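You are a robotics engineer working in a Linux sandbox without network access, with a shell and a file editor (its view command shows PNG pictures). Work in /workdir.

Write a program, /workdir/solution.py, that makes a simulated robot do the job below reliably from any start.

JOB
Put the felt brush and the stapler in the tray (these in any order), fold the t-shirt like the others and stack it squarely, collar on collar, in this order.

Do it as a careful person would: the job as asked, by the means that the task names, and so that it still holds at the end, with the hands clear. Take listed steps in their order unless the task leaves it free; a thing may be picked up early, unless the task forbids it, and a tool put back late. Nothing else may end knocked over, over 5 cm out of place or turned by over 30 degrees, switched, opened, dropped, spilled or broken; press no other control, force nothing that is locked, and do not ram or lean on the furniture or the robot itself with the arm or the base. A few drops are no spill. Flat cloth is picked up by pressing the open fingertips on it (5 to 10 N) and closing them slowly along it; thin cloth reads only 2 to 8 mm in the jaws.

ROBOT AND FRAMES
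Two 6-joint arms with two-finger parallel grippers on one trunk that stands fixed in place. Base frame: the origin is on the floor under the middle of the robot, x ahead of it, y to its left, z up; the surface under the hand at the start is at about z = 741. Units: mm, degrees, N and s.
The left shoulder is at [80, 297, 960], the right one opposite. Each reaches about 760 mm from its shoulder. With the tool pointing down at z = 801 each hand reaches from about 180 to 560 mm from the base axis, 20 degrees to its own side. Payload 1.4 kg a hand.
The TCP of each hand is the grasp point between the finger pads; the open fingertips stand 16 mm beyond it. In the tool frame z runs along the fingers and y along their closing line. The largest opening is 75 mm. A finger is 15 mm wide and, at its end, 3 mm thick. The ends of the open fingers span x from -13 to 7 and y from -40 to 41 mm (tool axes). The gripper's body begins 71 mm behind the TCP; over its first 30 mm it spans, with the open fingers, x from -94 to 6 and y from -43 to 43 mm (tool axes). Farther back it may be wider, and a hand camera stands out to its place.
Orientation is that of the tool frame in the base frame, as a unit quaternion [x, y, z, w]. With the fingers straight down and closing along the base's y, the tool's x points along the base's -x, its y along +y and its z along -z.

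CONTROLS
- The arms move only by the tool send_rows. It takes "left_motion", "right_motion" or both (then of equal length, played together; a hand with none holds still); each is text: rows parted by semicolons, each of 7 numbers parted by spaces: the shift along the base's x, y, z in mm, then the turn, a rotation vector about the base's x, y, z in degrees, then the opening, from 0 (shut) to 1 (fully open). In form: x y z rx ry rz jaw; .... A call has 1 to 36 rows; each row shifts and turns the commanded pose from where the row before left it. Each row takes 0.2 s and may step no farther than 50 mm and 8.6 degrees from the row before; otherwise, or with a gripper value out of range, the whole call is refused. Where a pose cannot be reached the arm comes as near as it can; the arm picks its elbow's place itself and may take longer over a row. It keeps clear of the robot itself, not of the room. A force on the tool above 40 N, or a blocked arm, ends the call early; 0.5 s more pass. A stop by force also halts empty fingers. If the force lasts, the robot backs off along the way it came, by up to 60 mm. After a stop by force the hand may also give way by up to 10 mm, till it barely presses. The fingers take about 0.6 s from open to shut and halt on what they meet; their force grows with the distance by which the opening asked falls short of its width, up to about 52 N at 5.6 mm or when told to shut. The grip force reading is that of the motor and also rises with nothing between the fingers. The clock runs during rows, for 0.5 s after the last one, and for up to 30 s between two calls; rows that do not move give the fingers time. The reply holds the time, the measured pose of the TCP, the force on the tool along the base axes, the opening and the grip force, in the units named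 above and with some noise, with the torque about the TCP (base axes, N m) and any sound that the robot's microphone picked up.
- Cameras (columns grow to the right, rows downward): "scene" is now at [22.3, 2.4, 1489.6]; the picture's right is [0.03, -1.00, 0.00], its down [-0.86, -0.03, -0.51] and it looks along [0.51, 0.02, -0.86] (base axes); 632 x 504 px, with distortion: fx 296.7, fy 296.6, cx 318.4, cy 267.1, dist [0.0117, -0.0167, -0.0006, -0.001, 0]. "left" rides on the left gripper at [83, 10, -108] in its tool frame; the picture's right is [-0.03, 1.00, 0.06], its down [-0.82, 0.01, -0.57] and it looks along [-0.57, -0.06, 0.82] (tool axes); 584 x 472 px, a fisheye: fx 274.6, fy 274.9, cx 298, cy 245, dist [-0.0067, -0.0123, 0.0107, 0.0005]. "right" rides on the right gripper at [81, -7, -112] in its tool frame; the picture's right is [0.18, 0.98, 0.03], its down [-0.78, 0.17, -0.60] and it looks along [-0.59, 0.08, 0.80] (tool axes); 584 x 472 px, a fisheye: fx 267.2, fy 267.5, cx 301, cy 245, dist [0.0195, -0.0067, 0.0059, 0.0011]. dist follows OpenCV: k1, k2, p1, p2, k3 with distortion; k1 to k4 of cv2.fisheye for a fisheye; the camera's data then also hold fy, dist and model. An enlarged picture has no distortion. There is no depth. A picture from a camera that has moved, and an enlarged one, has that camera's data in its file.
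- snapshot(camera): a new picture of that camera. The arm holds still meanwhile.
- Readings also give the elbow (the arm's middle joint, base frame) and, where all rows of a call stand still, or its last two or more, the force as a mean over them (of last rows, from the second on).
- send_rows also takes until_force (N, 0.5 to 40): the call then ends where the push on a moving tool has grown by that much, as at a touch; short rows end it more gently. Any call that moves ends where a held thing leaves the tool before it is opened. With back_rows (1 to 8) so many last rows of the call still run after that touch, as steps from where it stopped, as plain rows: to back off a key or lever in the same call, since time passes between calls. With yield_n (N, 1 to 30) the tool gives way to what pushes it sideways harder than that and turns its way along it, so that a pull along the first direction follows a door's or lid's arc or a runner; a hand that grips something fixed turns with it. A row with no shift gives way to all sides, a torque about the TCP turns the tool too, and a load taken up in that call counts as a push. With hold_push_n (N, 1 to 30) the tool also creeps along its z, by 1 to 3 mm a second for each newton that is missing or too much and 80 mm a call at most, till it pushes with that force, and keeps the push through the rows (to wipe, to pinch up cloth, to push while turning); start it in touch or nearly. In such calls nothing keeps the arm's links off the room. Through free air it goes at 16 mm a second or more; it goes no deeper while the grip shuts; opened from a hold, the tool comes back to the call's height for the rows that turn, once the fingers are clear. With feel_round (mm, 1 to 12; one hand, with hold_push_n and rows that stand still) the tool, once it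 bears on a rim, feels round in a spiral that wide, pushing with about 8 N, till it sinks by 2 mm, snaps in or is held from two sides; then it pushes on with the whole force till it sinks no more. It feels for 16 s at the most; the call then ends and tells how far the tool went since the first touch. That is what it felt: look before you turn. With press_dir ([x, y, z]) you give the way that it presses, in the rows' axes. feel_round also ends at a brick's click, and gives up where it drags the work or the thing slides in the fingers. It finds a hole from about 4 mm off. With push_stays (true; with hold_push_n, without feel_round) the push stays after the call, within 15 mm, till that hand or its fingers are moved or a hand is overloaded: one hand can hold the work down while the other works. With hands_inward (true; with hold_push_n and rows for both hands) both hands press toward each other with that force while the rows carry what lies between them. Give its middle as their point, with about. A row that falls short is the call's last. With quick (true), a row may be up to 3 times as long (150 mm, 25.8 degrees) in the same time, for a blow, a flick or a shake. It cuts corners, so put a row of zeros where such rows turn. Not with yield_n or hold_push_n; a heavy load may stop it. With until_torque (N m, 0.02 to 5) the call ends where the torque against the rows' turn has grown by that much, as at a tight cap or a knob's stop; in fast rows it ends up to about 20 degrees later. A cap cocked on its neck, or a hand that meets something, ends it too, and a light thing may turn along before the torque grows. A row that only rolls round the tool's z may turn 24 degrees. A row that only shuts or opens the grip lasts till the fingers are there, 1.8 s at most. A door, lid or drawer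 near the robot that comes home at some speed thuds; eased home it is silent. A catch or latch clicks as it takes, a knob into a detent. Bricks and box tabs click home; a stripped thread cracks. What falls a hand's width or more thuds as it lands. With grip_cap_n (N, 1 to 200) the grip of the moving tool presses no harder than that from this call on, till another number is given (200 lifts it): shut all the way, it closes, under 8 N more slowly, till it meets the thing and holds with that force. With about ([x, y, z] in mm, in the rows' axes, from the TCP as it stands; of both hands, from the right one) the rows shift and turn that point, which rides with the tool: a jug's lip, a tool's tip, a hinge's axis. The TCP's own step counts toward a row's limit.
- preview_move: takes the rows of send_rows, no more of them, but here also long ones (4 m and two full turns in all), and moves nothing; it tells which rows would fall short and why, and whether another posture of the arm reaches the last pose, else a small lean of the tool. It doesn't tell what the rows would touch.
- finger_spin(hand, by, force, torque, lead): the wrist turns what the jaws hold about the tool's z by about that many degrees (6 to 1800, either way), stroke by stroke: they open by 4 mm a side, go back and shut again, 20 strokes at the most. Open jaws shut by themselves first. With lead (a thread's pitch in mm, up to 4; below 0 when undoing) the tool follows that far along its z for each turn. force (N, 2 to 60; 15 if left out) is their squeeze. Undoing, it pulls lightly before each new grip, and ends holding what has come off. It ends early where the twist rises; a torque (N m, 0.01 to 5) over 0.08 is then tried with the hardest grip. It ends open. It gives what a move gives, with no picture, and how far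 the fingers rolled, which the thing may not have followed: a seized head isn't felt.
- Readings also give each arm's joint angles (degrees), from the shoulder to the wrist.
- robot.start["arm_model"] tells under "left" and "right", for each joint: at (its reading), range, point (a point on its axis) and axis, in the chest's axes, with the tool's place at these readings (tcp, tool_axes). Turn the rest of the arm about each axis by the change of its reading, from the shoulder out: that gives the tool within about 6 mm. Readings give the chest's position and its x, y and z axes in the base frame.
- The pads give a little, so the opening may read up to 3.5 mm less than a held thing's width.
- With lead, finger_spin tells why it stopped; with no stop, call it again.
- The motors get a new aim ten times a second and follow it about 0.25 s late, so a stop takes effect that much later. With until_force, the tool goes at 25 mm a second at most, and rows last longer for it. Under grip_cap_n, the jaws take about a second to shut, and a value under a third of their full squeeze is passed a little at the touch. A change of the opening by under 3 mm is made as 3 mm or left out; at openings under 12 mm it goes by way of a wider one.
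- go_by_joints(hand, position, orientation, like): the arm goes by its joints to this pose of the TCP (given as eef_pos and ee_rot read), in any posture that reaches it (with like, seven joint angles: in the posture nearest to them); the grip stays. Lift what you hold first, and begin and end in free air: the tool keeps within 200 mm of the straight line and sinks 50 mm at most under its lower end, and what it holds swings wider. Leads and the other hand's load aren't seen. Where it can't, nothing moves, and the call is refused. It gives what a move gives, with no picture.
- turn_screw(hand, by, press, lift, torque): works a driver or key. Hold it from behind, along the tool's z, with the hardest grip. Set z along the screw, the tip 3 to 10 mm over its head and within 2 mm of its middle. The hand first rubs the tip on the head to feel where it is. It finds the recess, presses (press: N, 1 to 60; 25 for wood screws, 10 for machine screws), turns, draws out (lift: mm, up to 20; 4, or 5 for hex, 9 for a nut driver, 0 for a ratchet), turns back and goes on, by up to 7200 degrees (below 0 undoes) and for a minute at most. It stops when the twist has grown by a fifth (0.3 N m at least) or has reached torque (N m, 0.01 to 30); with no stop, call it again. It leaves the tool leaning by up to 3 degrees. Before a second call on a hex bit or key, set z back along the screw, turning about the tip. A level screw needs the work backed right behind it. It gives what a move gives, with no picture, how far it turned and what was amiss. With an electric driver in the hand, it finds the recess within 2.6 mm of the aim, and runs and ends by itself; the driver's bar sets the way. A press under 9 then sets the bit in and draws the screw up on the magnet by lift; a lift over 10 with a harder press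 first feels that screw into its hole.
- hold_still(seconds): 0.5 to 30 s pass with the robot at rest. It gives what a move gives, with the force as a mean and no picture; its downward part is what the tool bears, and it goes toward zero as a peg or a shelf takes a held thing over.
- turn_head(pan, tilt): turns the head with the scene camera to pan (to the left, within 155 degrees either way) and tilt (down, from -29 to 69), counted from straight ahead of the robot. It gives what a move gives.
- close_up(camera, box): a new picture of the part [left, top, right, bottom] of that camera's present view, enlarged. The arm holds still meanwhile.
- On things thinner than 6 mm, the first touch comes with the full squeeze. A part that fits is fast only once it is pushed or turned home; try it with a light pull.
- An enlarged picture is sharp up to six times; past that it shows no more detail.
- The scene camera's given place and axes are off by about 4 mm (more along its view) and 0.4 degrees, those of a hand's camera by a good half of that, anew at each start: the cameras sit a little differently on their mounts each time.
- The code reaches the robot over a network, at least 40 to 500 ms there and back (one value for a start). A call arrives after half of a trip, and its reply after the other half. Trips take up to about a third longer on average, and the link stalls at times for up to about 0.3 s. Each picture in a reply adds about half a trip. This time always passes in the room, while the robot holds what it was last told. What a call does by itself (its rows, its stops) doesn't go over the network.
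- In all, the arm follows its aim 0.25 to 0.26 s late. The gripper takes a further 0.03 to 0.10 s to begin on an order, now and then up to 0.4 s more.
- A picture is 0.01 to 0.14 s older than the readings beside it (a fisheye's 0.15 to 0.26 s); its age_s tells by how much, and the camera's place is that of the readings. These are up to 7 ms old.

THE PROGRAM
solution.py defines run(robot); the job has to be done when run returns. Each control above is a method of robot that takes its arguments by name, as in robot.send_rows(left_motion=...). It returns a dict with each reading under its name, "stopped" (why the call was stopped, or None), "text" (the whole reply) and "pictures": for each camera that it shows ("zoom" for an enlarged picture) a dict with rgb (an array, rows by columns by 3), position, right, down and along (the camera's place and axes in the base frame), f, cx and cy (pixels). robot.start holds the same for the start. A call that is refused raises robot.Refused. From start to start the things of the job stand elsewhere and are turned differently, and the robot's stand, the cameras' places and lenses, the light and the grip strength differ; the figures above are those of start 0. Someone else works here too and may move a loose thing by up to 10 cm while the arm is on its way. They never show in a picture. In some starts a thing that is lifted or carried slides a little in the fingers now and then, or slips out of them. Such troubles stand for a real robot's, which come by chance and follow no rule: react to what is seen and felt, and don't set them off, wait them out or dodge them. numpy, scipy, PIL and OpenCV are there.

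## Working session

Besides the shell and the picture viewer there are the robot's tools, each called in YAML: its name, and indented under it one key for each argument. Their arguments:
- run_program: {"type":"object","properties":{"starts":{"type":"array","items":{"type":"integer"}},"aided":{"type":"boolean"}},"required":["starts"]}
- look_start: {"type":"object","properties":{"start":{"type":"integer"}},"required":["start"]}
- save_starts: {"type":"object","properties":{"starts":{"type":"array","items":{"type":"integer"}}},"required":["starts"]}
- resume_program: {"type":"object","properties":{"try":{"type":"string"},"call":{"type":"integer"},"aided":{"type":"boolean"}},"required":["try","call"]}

Start 0 reads:
t: 0.0
left_eef_pos: [354.4, 242.7, 980.0]
left_ee_rot: [0.0, 1.0, -0.002, 0.001]
left_force: [-0.5, 0.0, -0.1]
left_moment: [0.01, 0.02, -0.01]
left_width: 75.0
left_grip_force: 0.0
left_joint angles: [9.5, 15.5, 0.0, 86.9, 77.5, 89.8, 9.6]
left_elbow: [148.8, 285.0, 1214.0]
right_eef_pos: [281.3, -438.3, 1000.9]
right_ee_rot: [-0.001, 1.0, -0.004, -0.001]
right_force: [0.1, 0.3, 0.2]
right_moment: [0.0, 0.0, 0.0]
right_width: 75.0
right_grip_force: 0.1
right_joint angles: [-27.2, 5.9, 0.0, 93.6, 80.4, 90.5, -27.4]
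right_elbow: [102.1, -322.1, 1222.9]
chest position: [0.1, 0.1, 960.1]
chest axes: [[1.0, -0.0002, 0.0], [0.0002, 1.0, 0.0], [0.0, 0.0, 1.0]]
head pan, tilt: [2.0, 59.0]
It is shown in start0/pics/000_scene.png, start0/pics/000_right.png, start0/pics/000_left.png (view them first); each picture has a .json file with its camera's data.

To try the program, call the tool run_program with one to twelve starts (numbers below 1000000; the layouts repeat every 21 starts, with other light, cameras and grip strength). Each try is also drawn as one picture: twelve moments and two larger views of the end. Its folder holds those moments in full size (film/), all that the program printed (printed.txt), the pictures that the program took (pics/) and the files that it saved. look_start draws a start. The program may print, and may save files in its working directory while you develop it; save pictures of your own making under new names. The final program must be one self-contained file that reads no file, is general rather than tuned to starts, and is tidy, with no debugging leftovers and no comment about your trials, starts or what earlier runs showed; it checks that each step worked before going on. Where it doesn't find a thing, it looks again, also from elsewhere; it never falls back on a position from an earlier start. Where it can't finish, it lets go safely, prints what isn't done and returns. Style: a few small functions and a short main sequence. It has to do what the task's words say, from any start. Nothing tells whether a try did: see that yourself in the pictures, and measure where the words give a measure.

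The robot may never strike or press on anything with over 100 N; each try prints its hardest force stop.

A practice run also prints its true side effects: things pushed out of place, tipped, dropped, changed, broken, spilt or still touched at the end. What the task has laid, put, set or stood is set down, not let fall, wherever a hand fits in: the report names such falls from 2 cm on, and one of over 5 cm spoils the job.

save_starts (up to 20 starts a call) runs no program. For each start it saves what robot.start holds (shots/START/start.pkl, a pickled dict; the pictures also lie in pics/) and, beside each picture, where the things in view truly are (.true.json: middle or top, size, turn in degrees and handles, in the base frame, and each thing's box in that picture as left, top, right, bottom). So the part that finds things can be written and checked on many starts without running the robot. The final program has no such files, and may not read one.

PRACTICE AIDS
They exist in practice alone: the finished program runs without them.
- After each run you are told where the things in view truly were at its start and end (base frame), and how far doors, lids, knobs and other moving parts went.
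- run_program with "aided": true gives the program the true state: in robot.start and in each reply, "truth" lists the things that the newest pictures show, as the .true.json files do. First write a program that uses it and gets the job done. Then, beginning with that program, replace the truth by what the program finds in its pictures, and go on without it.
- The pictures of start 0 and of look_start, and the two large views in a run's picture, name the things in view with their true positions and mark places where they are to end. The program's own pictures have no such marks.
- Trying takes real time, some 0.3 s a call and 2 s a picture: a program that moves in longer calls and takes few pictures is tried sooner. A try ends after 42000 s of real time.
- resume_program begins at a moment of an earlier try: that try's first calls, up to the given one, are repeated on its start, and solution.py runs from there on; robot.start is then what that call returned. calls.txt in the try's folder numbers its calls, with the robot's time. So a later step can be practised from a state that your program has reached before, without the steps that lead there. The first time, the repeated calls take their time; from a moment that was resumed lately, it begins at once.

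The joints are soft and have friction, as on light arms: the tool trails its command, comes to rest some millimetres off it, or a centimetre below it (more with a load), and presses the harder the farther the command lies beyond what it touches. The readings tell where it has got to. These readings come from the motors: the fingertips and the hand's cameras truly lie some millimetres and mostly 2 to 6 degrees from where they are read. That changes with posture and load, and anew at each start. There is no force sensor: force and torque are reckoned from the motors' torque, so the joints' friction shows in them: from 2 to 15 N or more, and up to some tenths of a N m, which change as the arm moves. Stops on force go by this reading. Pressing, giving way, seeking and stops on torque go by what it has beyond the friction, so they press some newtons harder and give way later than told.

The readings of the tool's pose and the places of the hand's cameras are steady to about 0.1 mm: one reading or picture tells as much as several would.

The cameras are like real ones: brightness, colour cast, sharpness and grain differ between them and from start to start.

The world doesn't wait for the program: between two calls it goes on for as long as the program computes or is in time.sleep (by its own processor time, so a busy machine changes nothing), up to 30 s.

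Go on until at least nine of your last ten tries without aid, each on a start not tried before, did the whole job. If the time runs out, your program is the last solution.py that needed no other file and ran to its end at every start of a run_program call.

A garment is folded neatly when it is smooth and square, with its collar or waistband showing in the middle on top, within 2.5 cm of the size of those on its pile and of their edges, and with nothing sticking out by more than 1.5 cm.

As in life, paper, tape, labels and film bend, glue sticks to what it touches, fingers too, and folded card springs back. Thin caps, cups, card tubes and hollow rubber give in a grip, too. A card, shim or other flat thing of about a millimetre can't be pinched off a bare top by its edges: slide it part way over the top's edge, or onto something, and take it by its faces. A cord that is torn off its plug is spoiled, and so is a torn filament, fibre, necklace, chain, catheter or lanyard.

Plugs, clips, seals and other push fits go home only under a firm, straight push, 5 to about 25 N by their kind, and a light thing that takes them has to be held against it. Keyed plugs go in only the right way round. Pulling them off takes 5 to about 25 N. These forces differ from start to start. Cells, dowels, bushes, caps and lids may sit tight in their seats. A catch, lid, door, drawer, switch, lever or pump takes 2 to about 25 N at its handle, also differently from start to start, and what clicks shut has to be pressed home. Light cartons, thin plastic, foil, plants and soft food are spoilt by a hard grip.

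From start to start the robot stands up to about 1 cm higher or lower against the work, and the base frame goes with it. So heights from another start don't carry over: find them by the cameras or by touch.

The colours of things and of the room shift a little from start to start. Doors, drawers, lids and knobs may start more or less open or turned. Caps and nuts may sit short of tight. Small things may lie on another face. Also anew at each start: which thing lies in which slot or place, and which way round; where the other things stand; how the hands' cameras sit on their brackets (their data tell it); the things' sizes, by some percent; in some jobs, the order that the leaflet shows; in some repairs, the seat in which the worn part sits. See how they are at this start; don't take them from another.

```bash
cd /workdir; ls -laR . | head -50; cat start0/pics/*.json; nproc; free -g; python3 -c "import cv2, scipy, numpy; print(cv2.__version__, scipy.__version__, numpy.__version__)"; pip list 2>/dev/null
```

```text
.:
total 16
drwxr-xr-x  4 agent agent 4096 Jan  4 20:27 .
drwxr-xr-x 22 root  root  4096 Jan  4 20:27 ..
drwxr-xr-x  2 agent agent 4096 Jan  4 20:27 pics
drwxr-xr-x  3 agent agent 4096 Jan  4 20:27 start0

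./pics:
total 8
drwxr-xr-x 2 agent agent 4096 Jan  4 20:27 .
drwxr-xr-x 4 agent agent 4096 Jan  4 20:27 ..

./start0:
total 12
drwxr-xr-x 3 agent agent 4096 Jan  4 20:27 .
drwxr-xr-x 4 agent agent 4096 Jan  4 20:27 ..
drwxr-xr-x 2 agent agent 4096 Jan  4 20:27 pics

./start0/pics:
total 1200
drwxr-xr-x 2 agent agent   4096 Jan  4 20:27 .
drwxr-xr-x 3 agent agent   4096 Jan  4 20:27 ..
-rw-r--r-- 1 agent agent    274 Jan  1  1970 000_left.json
-rw-r--r-- 1 agent agent 319083 Jan  1  1970 000_left.png
-rw-r--r-- 1 agent agent    273 Jan  1  1970 000_right.json
-rw-r--r-- 1 agent agent 402591 Jan  1  1970 000_right.png
-rw-r--r-- 1 agent agent    270 Jan  1  1970 000_scene.json
-rw-r--r-- 1 agent agent 480014 Jan  1  1970 000_scene.png
{"position": [271.8, 253.6, 1086.1], "right": [0.0317, 0.9978, -0.0589], "down": [0.8219, 0.0075, 0.5695], "along": [0.5687, -0.0664, -0.8198], "f": 274.6, "cx": 298.0, "cy": 245.0, "fy": 274.9, "dist": [-0.0067, -0.0123, 0.0107, 0.0005], "model": "fisheye", "age_s": 0.216}{"position": [200.1, -444.5, 1112.3], "right": [-0.1832, 0.9822, -0.0418], "down": [0.7857, 0.1718, 0.5943], "along": [0.5909, 0.076, -0.8032], "f": 267.2, "cx": 301.0, "cy": 245.0, "fy": 267.5, "dist": [0.0195, -0.0067, 0.0059, 0.0011], "model": "fisheye", "age_s": 0.189}{"position": [22.3, 2.4, 1489.6], "right": [0.0339, -0.9994, 0.0], "down": [-0.857, -0.029, -0.5145], "along": [0.5142, 0.0174, -0.8575], "f": 296.7, "cx": 318.4, "cy": 267.1, "fy": 296.6, "dist": [0.0117, -0.0167, -0.0006, -0.001, 0], "model": "radial", "age_s": 0.034}2
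               total        used        free      shared  buff/cache   available
Mem:               3           0           3           0           0           3
Swap:              0           0           0
4.12.0 1.16.1 2.3.5
```

View /workdir/start0/pics/000_scene.png

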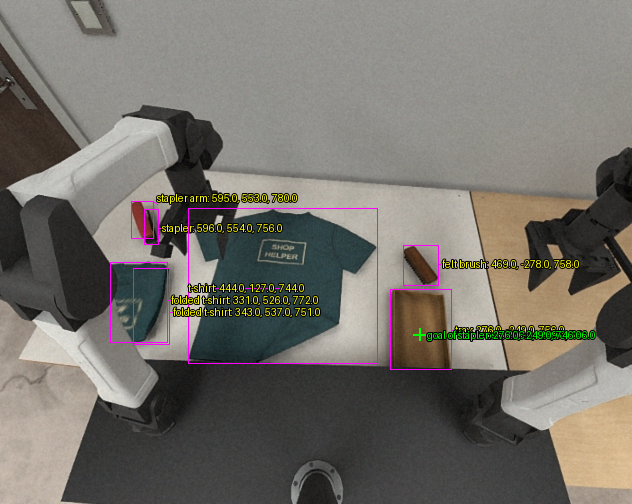

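View /workdir/start0/pics/000_right.png

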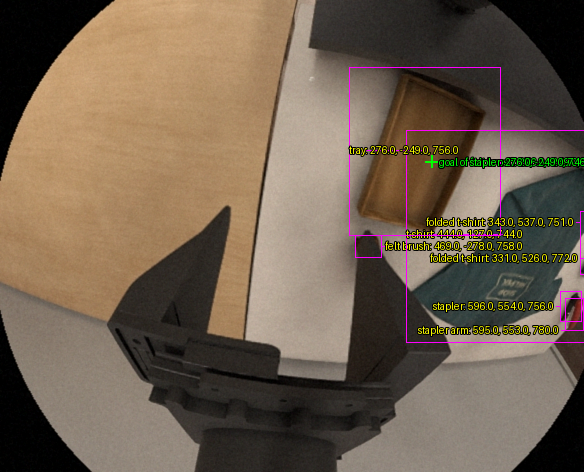

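View /workdir/start0/pics/000_left.png

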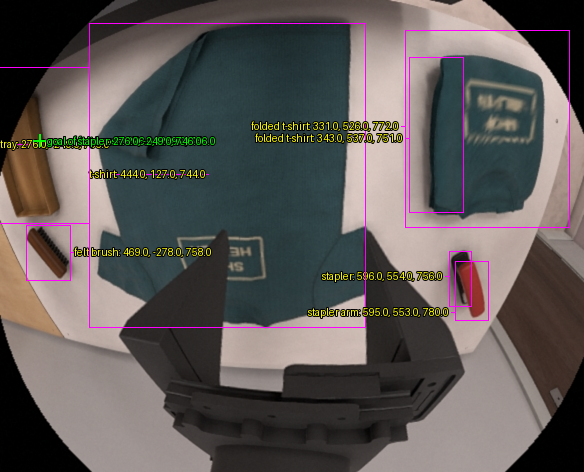

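save_starts:
  starts: [0,1,2,3,4,5,6,7,8,9,10,11,12,13,14,15,16,17,18,19]

```text
shots/0: start.pkl, pics/000_scene.true.json, pics/000_right.true.json, pics/000_left.true.json
shots/1: start.pkl, pics/000_scene.true.json, pics/000_right.true.json, pics/000_left.true.json
shots/2: start.pkl, pics/000_scene.true.json, pics/000_right.true.json, pics/000_left.true.json
shots/3: start.pkl, pics/000_scene.true.json, pics/000_right.true.json, pics/000_left.true.json
shots/4: start.pkl, pics/000_scene.true.json, pics/000_right.true.json, pics/000_left.true.json
shots/5: start.pkl, pics/000_scene.true.json, pics/000_right.true.json, pics/000_left.true.json
shots/6: start.pkl, pics/000_scene.true.json, pics/000_right.true.json, pics/000_left.true.json
shots/7: start.pkl, pics/000_scene.true.json, pics/000_right.true.json, pics/000_left.true.json
shots/8: start.pkl, pics/000_scene.true.json, pics/000_right.true.json, pics/000_left.true.json
shots/9: start.pkl, pics/000_scene.true.json, pics/000_right.true.json, pics/000_left.true.json
shots/10: start.pkl, pics/000_scene.true.json, pics/000_right.true.json, pics/000_left.true.json
shots/11: start.pkl, pics/000_scene.true.json, pics/000_right.true.json, pics/000_left.true.json
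shots/12: start.pkl, pics/000_scene.true.json, pics/000_right.true.json, pics/000_left.true.json
shots/13: start.pkl, pics/000_scene.true.json, pics/000_right.true.json, pics/000_left.true.json
shots/14: start.pkl, pics/000_scene.true.json, pics/000_right.true.json, pics/000_left.true.json
shots/15: start.pkl, pics/000_scene.true.json, pics/000_right.true.json, pics/000_left.true.json
shots/16: start.pkl, pics/000_scene.true.json, pics/000_right.true.json, pics/000_left.true.json
shots/17: start.pkl, pics/000_scene.true.json, pics/000_right.true.json, pics/000_left.true.json
shots/18: start.pkl, pics/000_scene.true.json, pics/000_right.true.json, pics/000_left.true.json
shots/19: start.pkl, pics/000_scene.true.json, pics/000_right.true.json, pics/000_left.true.json
```

look_start:
  start: 1

```text
t: 0.0
left_eef_pos: [268.4, 450.9, 991.7]
left_ee_rot: [-0.002, 1.0, 0.007, 0.0]
left_force: [0.5, -0.2, 0.1]
left_moment: [0.01, 0.02, -0.01]
left_width: 74.9
left_grip_force: 0.0
left_joint angles: [-30.5, 4.4, 0.0, 97.4, 77.8, 90.7, -30.4]
left_elbow: [95.0, 320.8, 1223.0]
right_eef_pos: [253.7, -473.4, 990.6]
right_ee_rot: [0.001, 1.0, -0.006, 0.001]
right_force: [0.6, -0.2, -0.6]
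right_moment: [0.01, 0.03, -0.03]
right_width: 74.9
right_grip_force: 0.0
right_joint angles: [-35.8, 4.3, 0.0, 97.7, 77.4, 90.5, -35.7]
right_elbow: [92.0, -322.9, 1223.1]
chest position: [-0.1, 0.0, 960.0]
chest axes: [[1.0, 0.0, 0.0], [0.0, 1.0, 0.0], [0.0, 0.0, 1.0]]
head pan, tilt: [-8.1, 62.3]
pictures: runs/002_start1/pics/000_scene.png, runs/002_start1/pics/000_right.png, runs/002_start1/pics/000_left.png
```

save_starts:
  starts: [20,21,22,23,24,25,26,27,28,29,30,31,32,33,34,35,36,37,38,39]

```text
shots/20: start.pkl, pics/000_scene.true.json, pics/000_right.true.json, pics/000_left.true.json
shots/21: start.pkl, pics/000_scene.true.json, pics/000_right.true.json, pics/000_left.true.json
shots/22: start.pkl, pics/000_scene.true.json, pics/000_right.true.json, pics/000_left.true.json
shots/23: start.pkl, pics/000_scene.true.json, pics/000_right.true.json, pics/000_left.true.json
shots/24: start.pkl, pics/000_scene.true.json, pics/000_right.true.json, pics/000_left.true.json
shots/25: start.pkl, pics/000_scene.true.json, pics/000_right.true.json, pics/000_left.true.json
shots/26: start.pkl, pics/000_scene.true.json, pics/000_right.true.json, pics/000_left.true.json
shots/27: start.pkl, pics/000_scene.true.json, pics/000_right.true.json, pics/000_left.true.json
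shots/28: start.pkl, pics/000_scene.true.json, pics/000_right.true.json, pics/000_left.true.json
shots/29: start.pkl, pics/000_scene.true.json, pics/000_right.true.json, pics/000_left.true.json
shots/30: start.pkl, pics/000_scene.true.json, pics/000_right.true.json, pics/000_left.true.json
shots/31: start.pkl, pics/000_scene.true.json, pics/000_right.true.json, pics/000_left.true.json
shots/32: start.pkl, pics/000_scene.true.json, pics/000_right.true.json, pics/000_left.true.json
shots/33: start.pkl, pics/000_scene.true.json, pics/000_right.true.json, pics/000_left.true.json
shots/34: start.pkl, pics/000_scene.true.json, pics/000_right.true.json, pics/000_left.true.json
shots/35: start.pkl, pics/000_scene.true.json, pics/000_right.true.json, pics/000_left.true.json
shots/36: start.pkl, pics/000_scene.true.json, pics/000_right.true.json, pics/000_left.true.json
shots/37: start.pkl, pics/000_scene.true.json, pics/000_right.true.json, pics/000_left.true.json
shots/38: start.pkl, pics/000_scene.true.json, pics/000_right.true.json, pics/000_left.true.json
shots/39: start.pkl, pics/000_scene.true.json, pics/000_right.true.json, pics/000_left.true.json
```

```bash
cd /workdir; cat shots/0/pics/000_scene.true.json; echo; python3 -c "
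import pickle
d=pickle.load(open('shots/0/start.pkl','rb'))
for k,v in d.items():
    if k=='pictures':
        for c,p in v.items(): print(c,{a:(b if a!='rgb' else b.shape) for a,b in p.items()})
    else: print(k,repr(v))
"
mkdir -p tmp; python3 -c "
from PIL import Image
for n,rng in enumerate([range(0,9),range(9,18),range(18,27)]):
    W=Image.new('RGB',(632*3,504*3))
    for i,s in enumerate(rng):
        W.paste(Image.open(f'shots/{s}/pics/000_scene.png'),(632*(i%3),504*(i//3)))
    W.save(f'tmp/m{n}.png')
"
```

```text
{"time_s": 0.0, "things": [{"name": "felt brush", "centre": [469.0, -278.0, 758.0], "size": [123.0, 39.0, 35.0], "yaw": 26.0, "tilt": 0, "foot_top_z": [741.0, 776.0], "box": [403, 245, 438, 285]}, {"name": "tray", "top": [276.0, -249.0, 746.0], "size": [121.0, 199.0], "yaw": 84.0}, {"name": "stapler", "centre": [596.0, 554.0, 756.0], "size": [144.0, 36.0, 31.0], "yaw": -151.0, "tilt": 0, "foot_top_z": [741.0, 772.0], "box": [144, 209, 158, 244]}, {"name": "t-shirt", "centre": [444.0, 127.0, 744.0], "corners": [[192.0, 322.0, 743.0], [293.0, -47.0, 745.0], [592.0, -94.0, 742.0], [575.0, 398.0, 744.0]], "top_z": 765.0, "own_corners": [[192.0, 322.0, 743.0], [333.0, 53.0, 763.0], [549.0, -156.0, 743.0], [585.0, 391.0, 743.0]], "lies_open": 0.98, "neck": [663.0, 110.0, 743.0], "box": [188, 208, 377, 363]}, {"name": "tray", "centre": [276.0, -249.0, 756.0], "size": [135.0, 213.0, 30.0], "yaw": -96.0, "tilt": 0, "foot_top_z": [741.0, 771.0], "box": [390, 289, 451, 369]}, {"name": "folded t-shirt", "centre": [331.0, 526.0, 772.0], "size": [215.0, 244.0, 21.0], "yaw": -85.0, "tilt": 0, "foot_top_z": [762.0, 782.0], "box": [110, 262, 167, 342]}, {"name": "folded t-shirt", "centre": [343.0, 537.0, 751.0], "size": [215.0, 244.0, 21.0], "yaw": -88.0, "tilt": 0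, "foot_top_z": [739.0, 763.0], "box": [133, 268, 169, 344]}, {"name": "stapler arm", "centre": [595.0, 553.0, 780.0], "handles": [[630.0, 573.0, 795.0]], "moves": "turns", "axis": [-0.49, 0.87, 0.0], "pivot": [547.0, 527.0, 764.0], "now": -0.0, "shut_open": [0.0, 9.0], "box": [131, 201, 153, 238]}]}
stopped None
text 't: 0.0\nleft_eef_pos: [354.4, 242.7, 980.0]\nleft_ee_rot: [0.0, 1.0, -0.002, 0.001]\nleft_force: [-0.5, 0.0, -0.1]\nleft_moment: [0.01, 0.02, -0.01]\nleft_width: 75.0\nleft_grip_force: 0.0\nleft_joint angles: [9.5, 15.5, 0.0, 86.9, 77.5, 89.8, 9.6]\nleft_elbow: [148.8, 285.0, 1214.0]\nright_eef_pos: [281.3, -438.3, 1000.9]\nright_ee_rot: [-0.001, 1.0, -0.004, -0.001]\nright_force: [0.1, 0.3, 0.2]\nright_moment: [0.0, 0.0, 0.0]\nright_width: 75.0\nright_grip_force: 0.1\nright_joint angles: [-27.2, 5.9, 0.0, 93.6, 80.4, 90.5, -27.4]\nright_elbow: [102.1, -322.1, 1222.9]\nchest position: [0.1, 0.1, 960.1]\nchest axes: [[1.0, -0.0002, 0.0], [0.0002, 1.0, 0.0], [0.0, 0.0, 1.0]]\nhead pan, tilt: [2.0, 59.0]'
t 0.0
left_eef_pos [354.4, 242.7, 980.0]
left_ee_rot [0.0, 1.0, -0.002, 0.001]
left_force [-0.5, 0.0, -0.1]
left_moment [0.01, 0.02, -0.01]
left_width 75.0
left_grip_force 0.0
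left_joint angles [9.5, 15.5, 0.0, 86.9, 77.5, 89.8, 9.6]
left_elbow [148.8, 285.0, 1214.0]
right_eef_pos [281.3, -438.3, 1000.9]
right_ee_rot [-0.001, 1.0, -0.004, -0.001]
right_force [0.1, 0.3, 0.2]
right_moment [0.0, 0.0, 0.0]
right_width 75.0
right_grip_force 0.1
right_joint angles [-27.2, 5.9, 0.0, 93.6, 80.4, 90.5, -27.4]
right_elbow [102.1, -322.1, 1222.9]
chest position [0.1, 0.1, 960.1]
chest axes [[1.0, -0.0002, 0.0], [0.0002, 1.0, 0.0], [0.0, 0.0, 1.0]]
head pan, tilt [2.0, 59.0]
scene {'position': array([  22.3,    2.4, 1489.6]), 'right': array([ 0.0339, -0.9994,  0.    ]), 'down': array([-0.857 , -0.029 , -0.5145]), 'along': array([ 0.5142,  0.0174, -0.8575]), 'f': 296.7, 'cx': 318.4, 'cy': 267.1, 'fy': 296.6, 'dist': array([ 0.0117, -0.0167, -0.0006, -0.001 ,  0.    ]), 'model': 'radial', 'age_s': 0.034, 'rgb': (504, 632, 3)}
right {'position': array([ 200.1, -444.5, 1112.3]), 'right': array([-0.1832,  0.9822, -0.0418]), 'down': array([0.7857, 0.1718, 0.5943]), 'along': array([ 0.5909,  0.076 , -0.8032]), 'f': 267.2, 'cx': 301.0, 'cy': 245.0, 'fy': 267.5, 'dist': array([ 0.0195, -0.0067,  0.0059,  0.0011]), 'model': 'fisheye', 'age_s': 0.189, 'rgb': (472, 584, 3)}
left {'position': array([ 271.8,  253.6, 1086.1]), 'right': array([ 0.0317,  0.9978, -0.0589]), 'down': array([0.8219, 0.0075, 0.5695]), 'along': array([ 0.5687, -0.0664, -0.8198]), 'f': 274.6, 'cx': 298.0, 'cy': 245.0, 'fy': 274.9, 'dist': array([-0.0067, -0.0123,  0.0107,  0.0005]), 'model': 'fisheye', 'age_s': 0.216, 'rgb': (472, 584, 3)}
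arm_model {'left': {'at': [9.54, 15.49, 0.0, 86.93, 77.46, 89.83, 9.57], 'range': [[-148.0, 173.0], [-88.0, 118.0], [0.0, 0.0], [2.0, 175.0], [-88.0, 88.0], [2.0, 178.0], [-118.0, 118.0]], 'point': [[60.0, 300.0, -40.9], [79.7, 296.7, 0.0], [79.7, 296.7, 0.0], [149.2, 285.0, 254.4], [397.9, 243.2, 260.3], [437.0, 236.7, 186.4], [398.1, 243.1, 151.0]], 'axis': [[0.0, 0.0, -1.0], [0.1657, 0.9862, 0.0], [0.0, 0.0, 0.0], [0.1657, 0.9862, 0.0], [0.1657, 0.9862, 0.0], [0.9862, -0.1657, 0.0021], [-0.0016, 0.0033, 1.0]], 'slides': [False, False, False, False, False, False, False], 'tcp': [354.3, 242.6, 20.0], 'tool_axes': [[-1.0, -0.0005, -0.0016], [-0.0005, 1.0, -0.0033], [0.0016, -0.0033, -1.0]]}, 'right': {'at': [-27.24, 5.9, 0.0, 93.62, 80.37, 90.47, -27.36], 'range': [[-148.0, 173.0], [-88.0, 118.0], [0.0, 0.0], [2.0, 175.0], [-88.0, 88.0], [2.0, 178.0], [-118.0, 118.0]], 'point': [[60.0, -300.0, -40.9], [77.8, -309.1, 0.0], [77.8, -309.1, 0.0], [101.9, -321.6, 262.6], [325.6, -436.7, 281.2], [360.8, -454.9, 207.3], [325.6, -437.1, 171.9]], 'axis': [[0.0, 0.0, 1.0], [0.4578, 0.8891, 0.0], [0.0, 0.0, 0.0], [0.4578, 0.8891, 0.0], [0.4578, 0.8891, 0.0], [-0.8891, 0.4578, -0.0019], [-0.002, -0.0081, -1.0]], 'slides': [False, False, False, False, False, False, False], 'tcp': [281.4, -438.2, 41.0], 'tool_axes': [[-1.0, -0.002, 0.002], [-0.0021, 1.0, -0.0081], [-0.002, -0.0081, -1.0]]}}
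```

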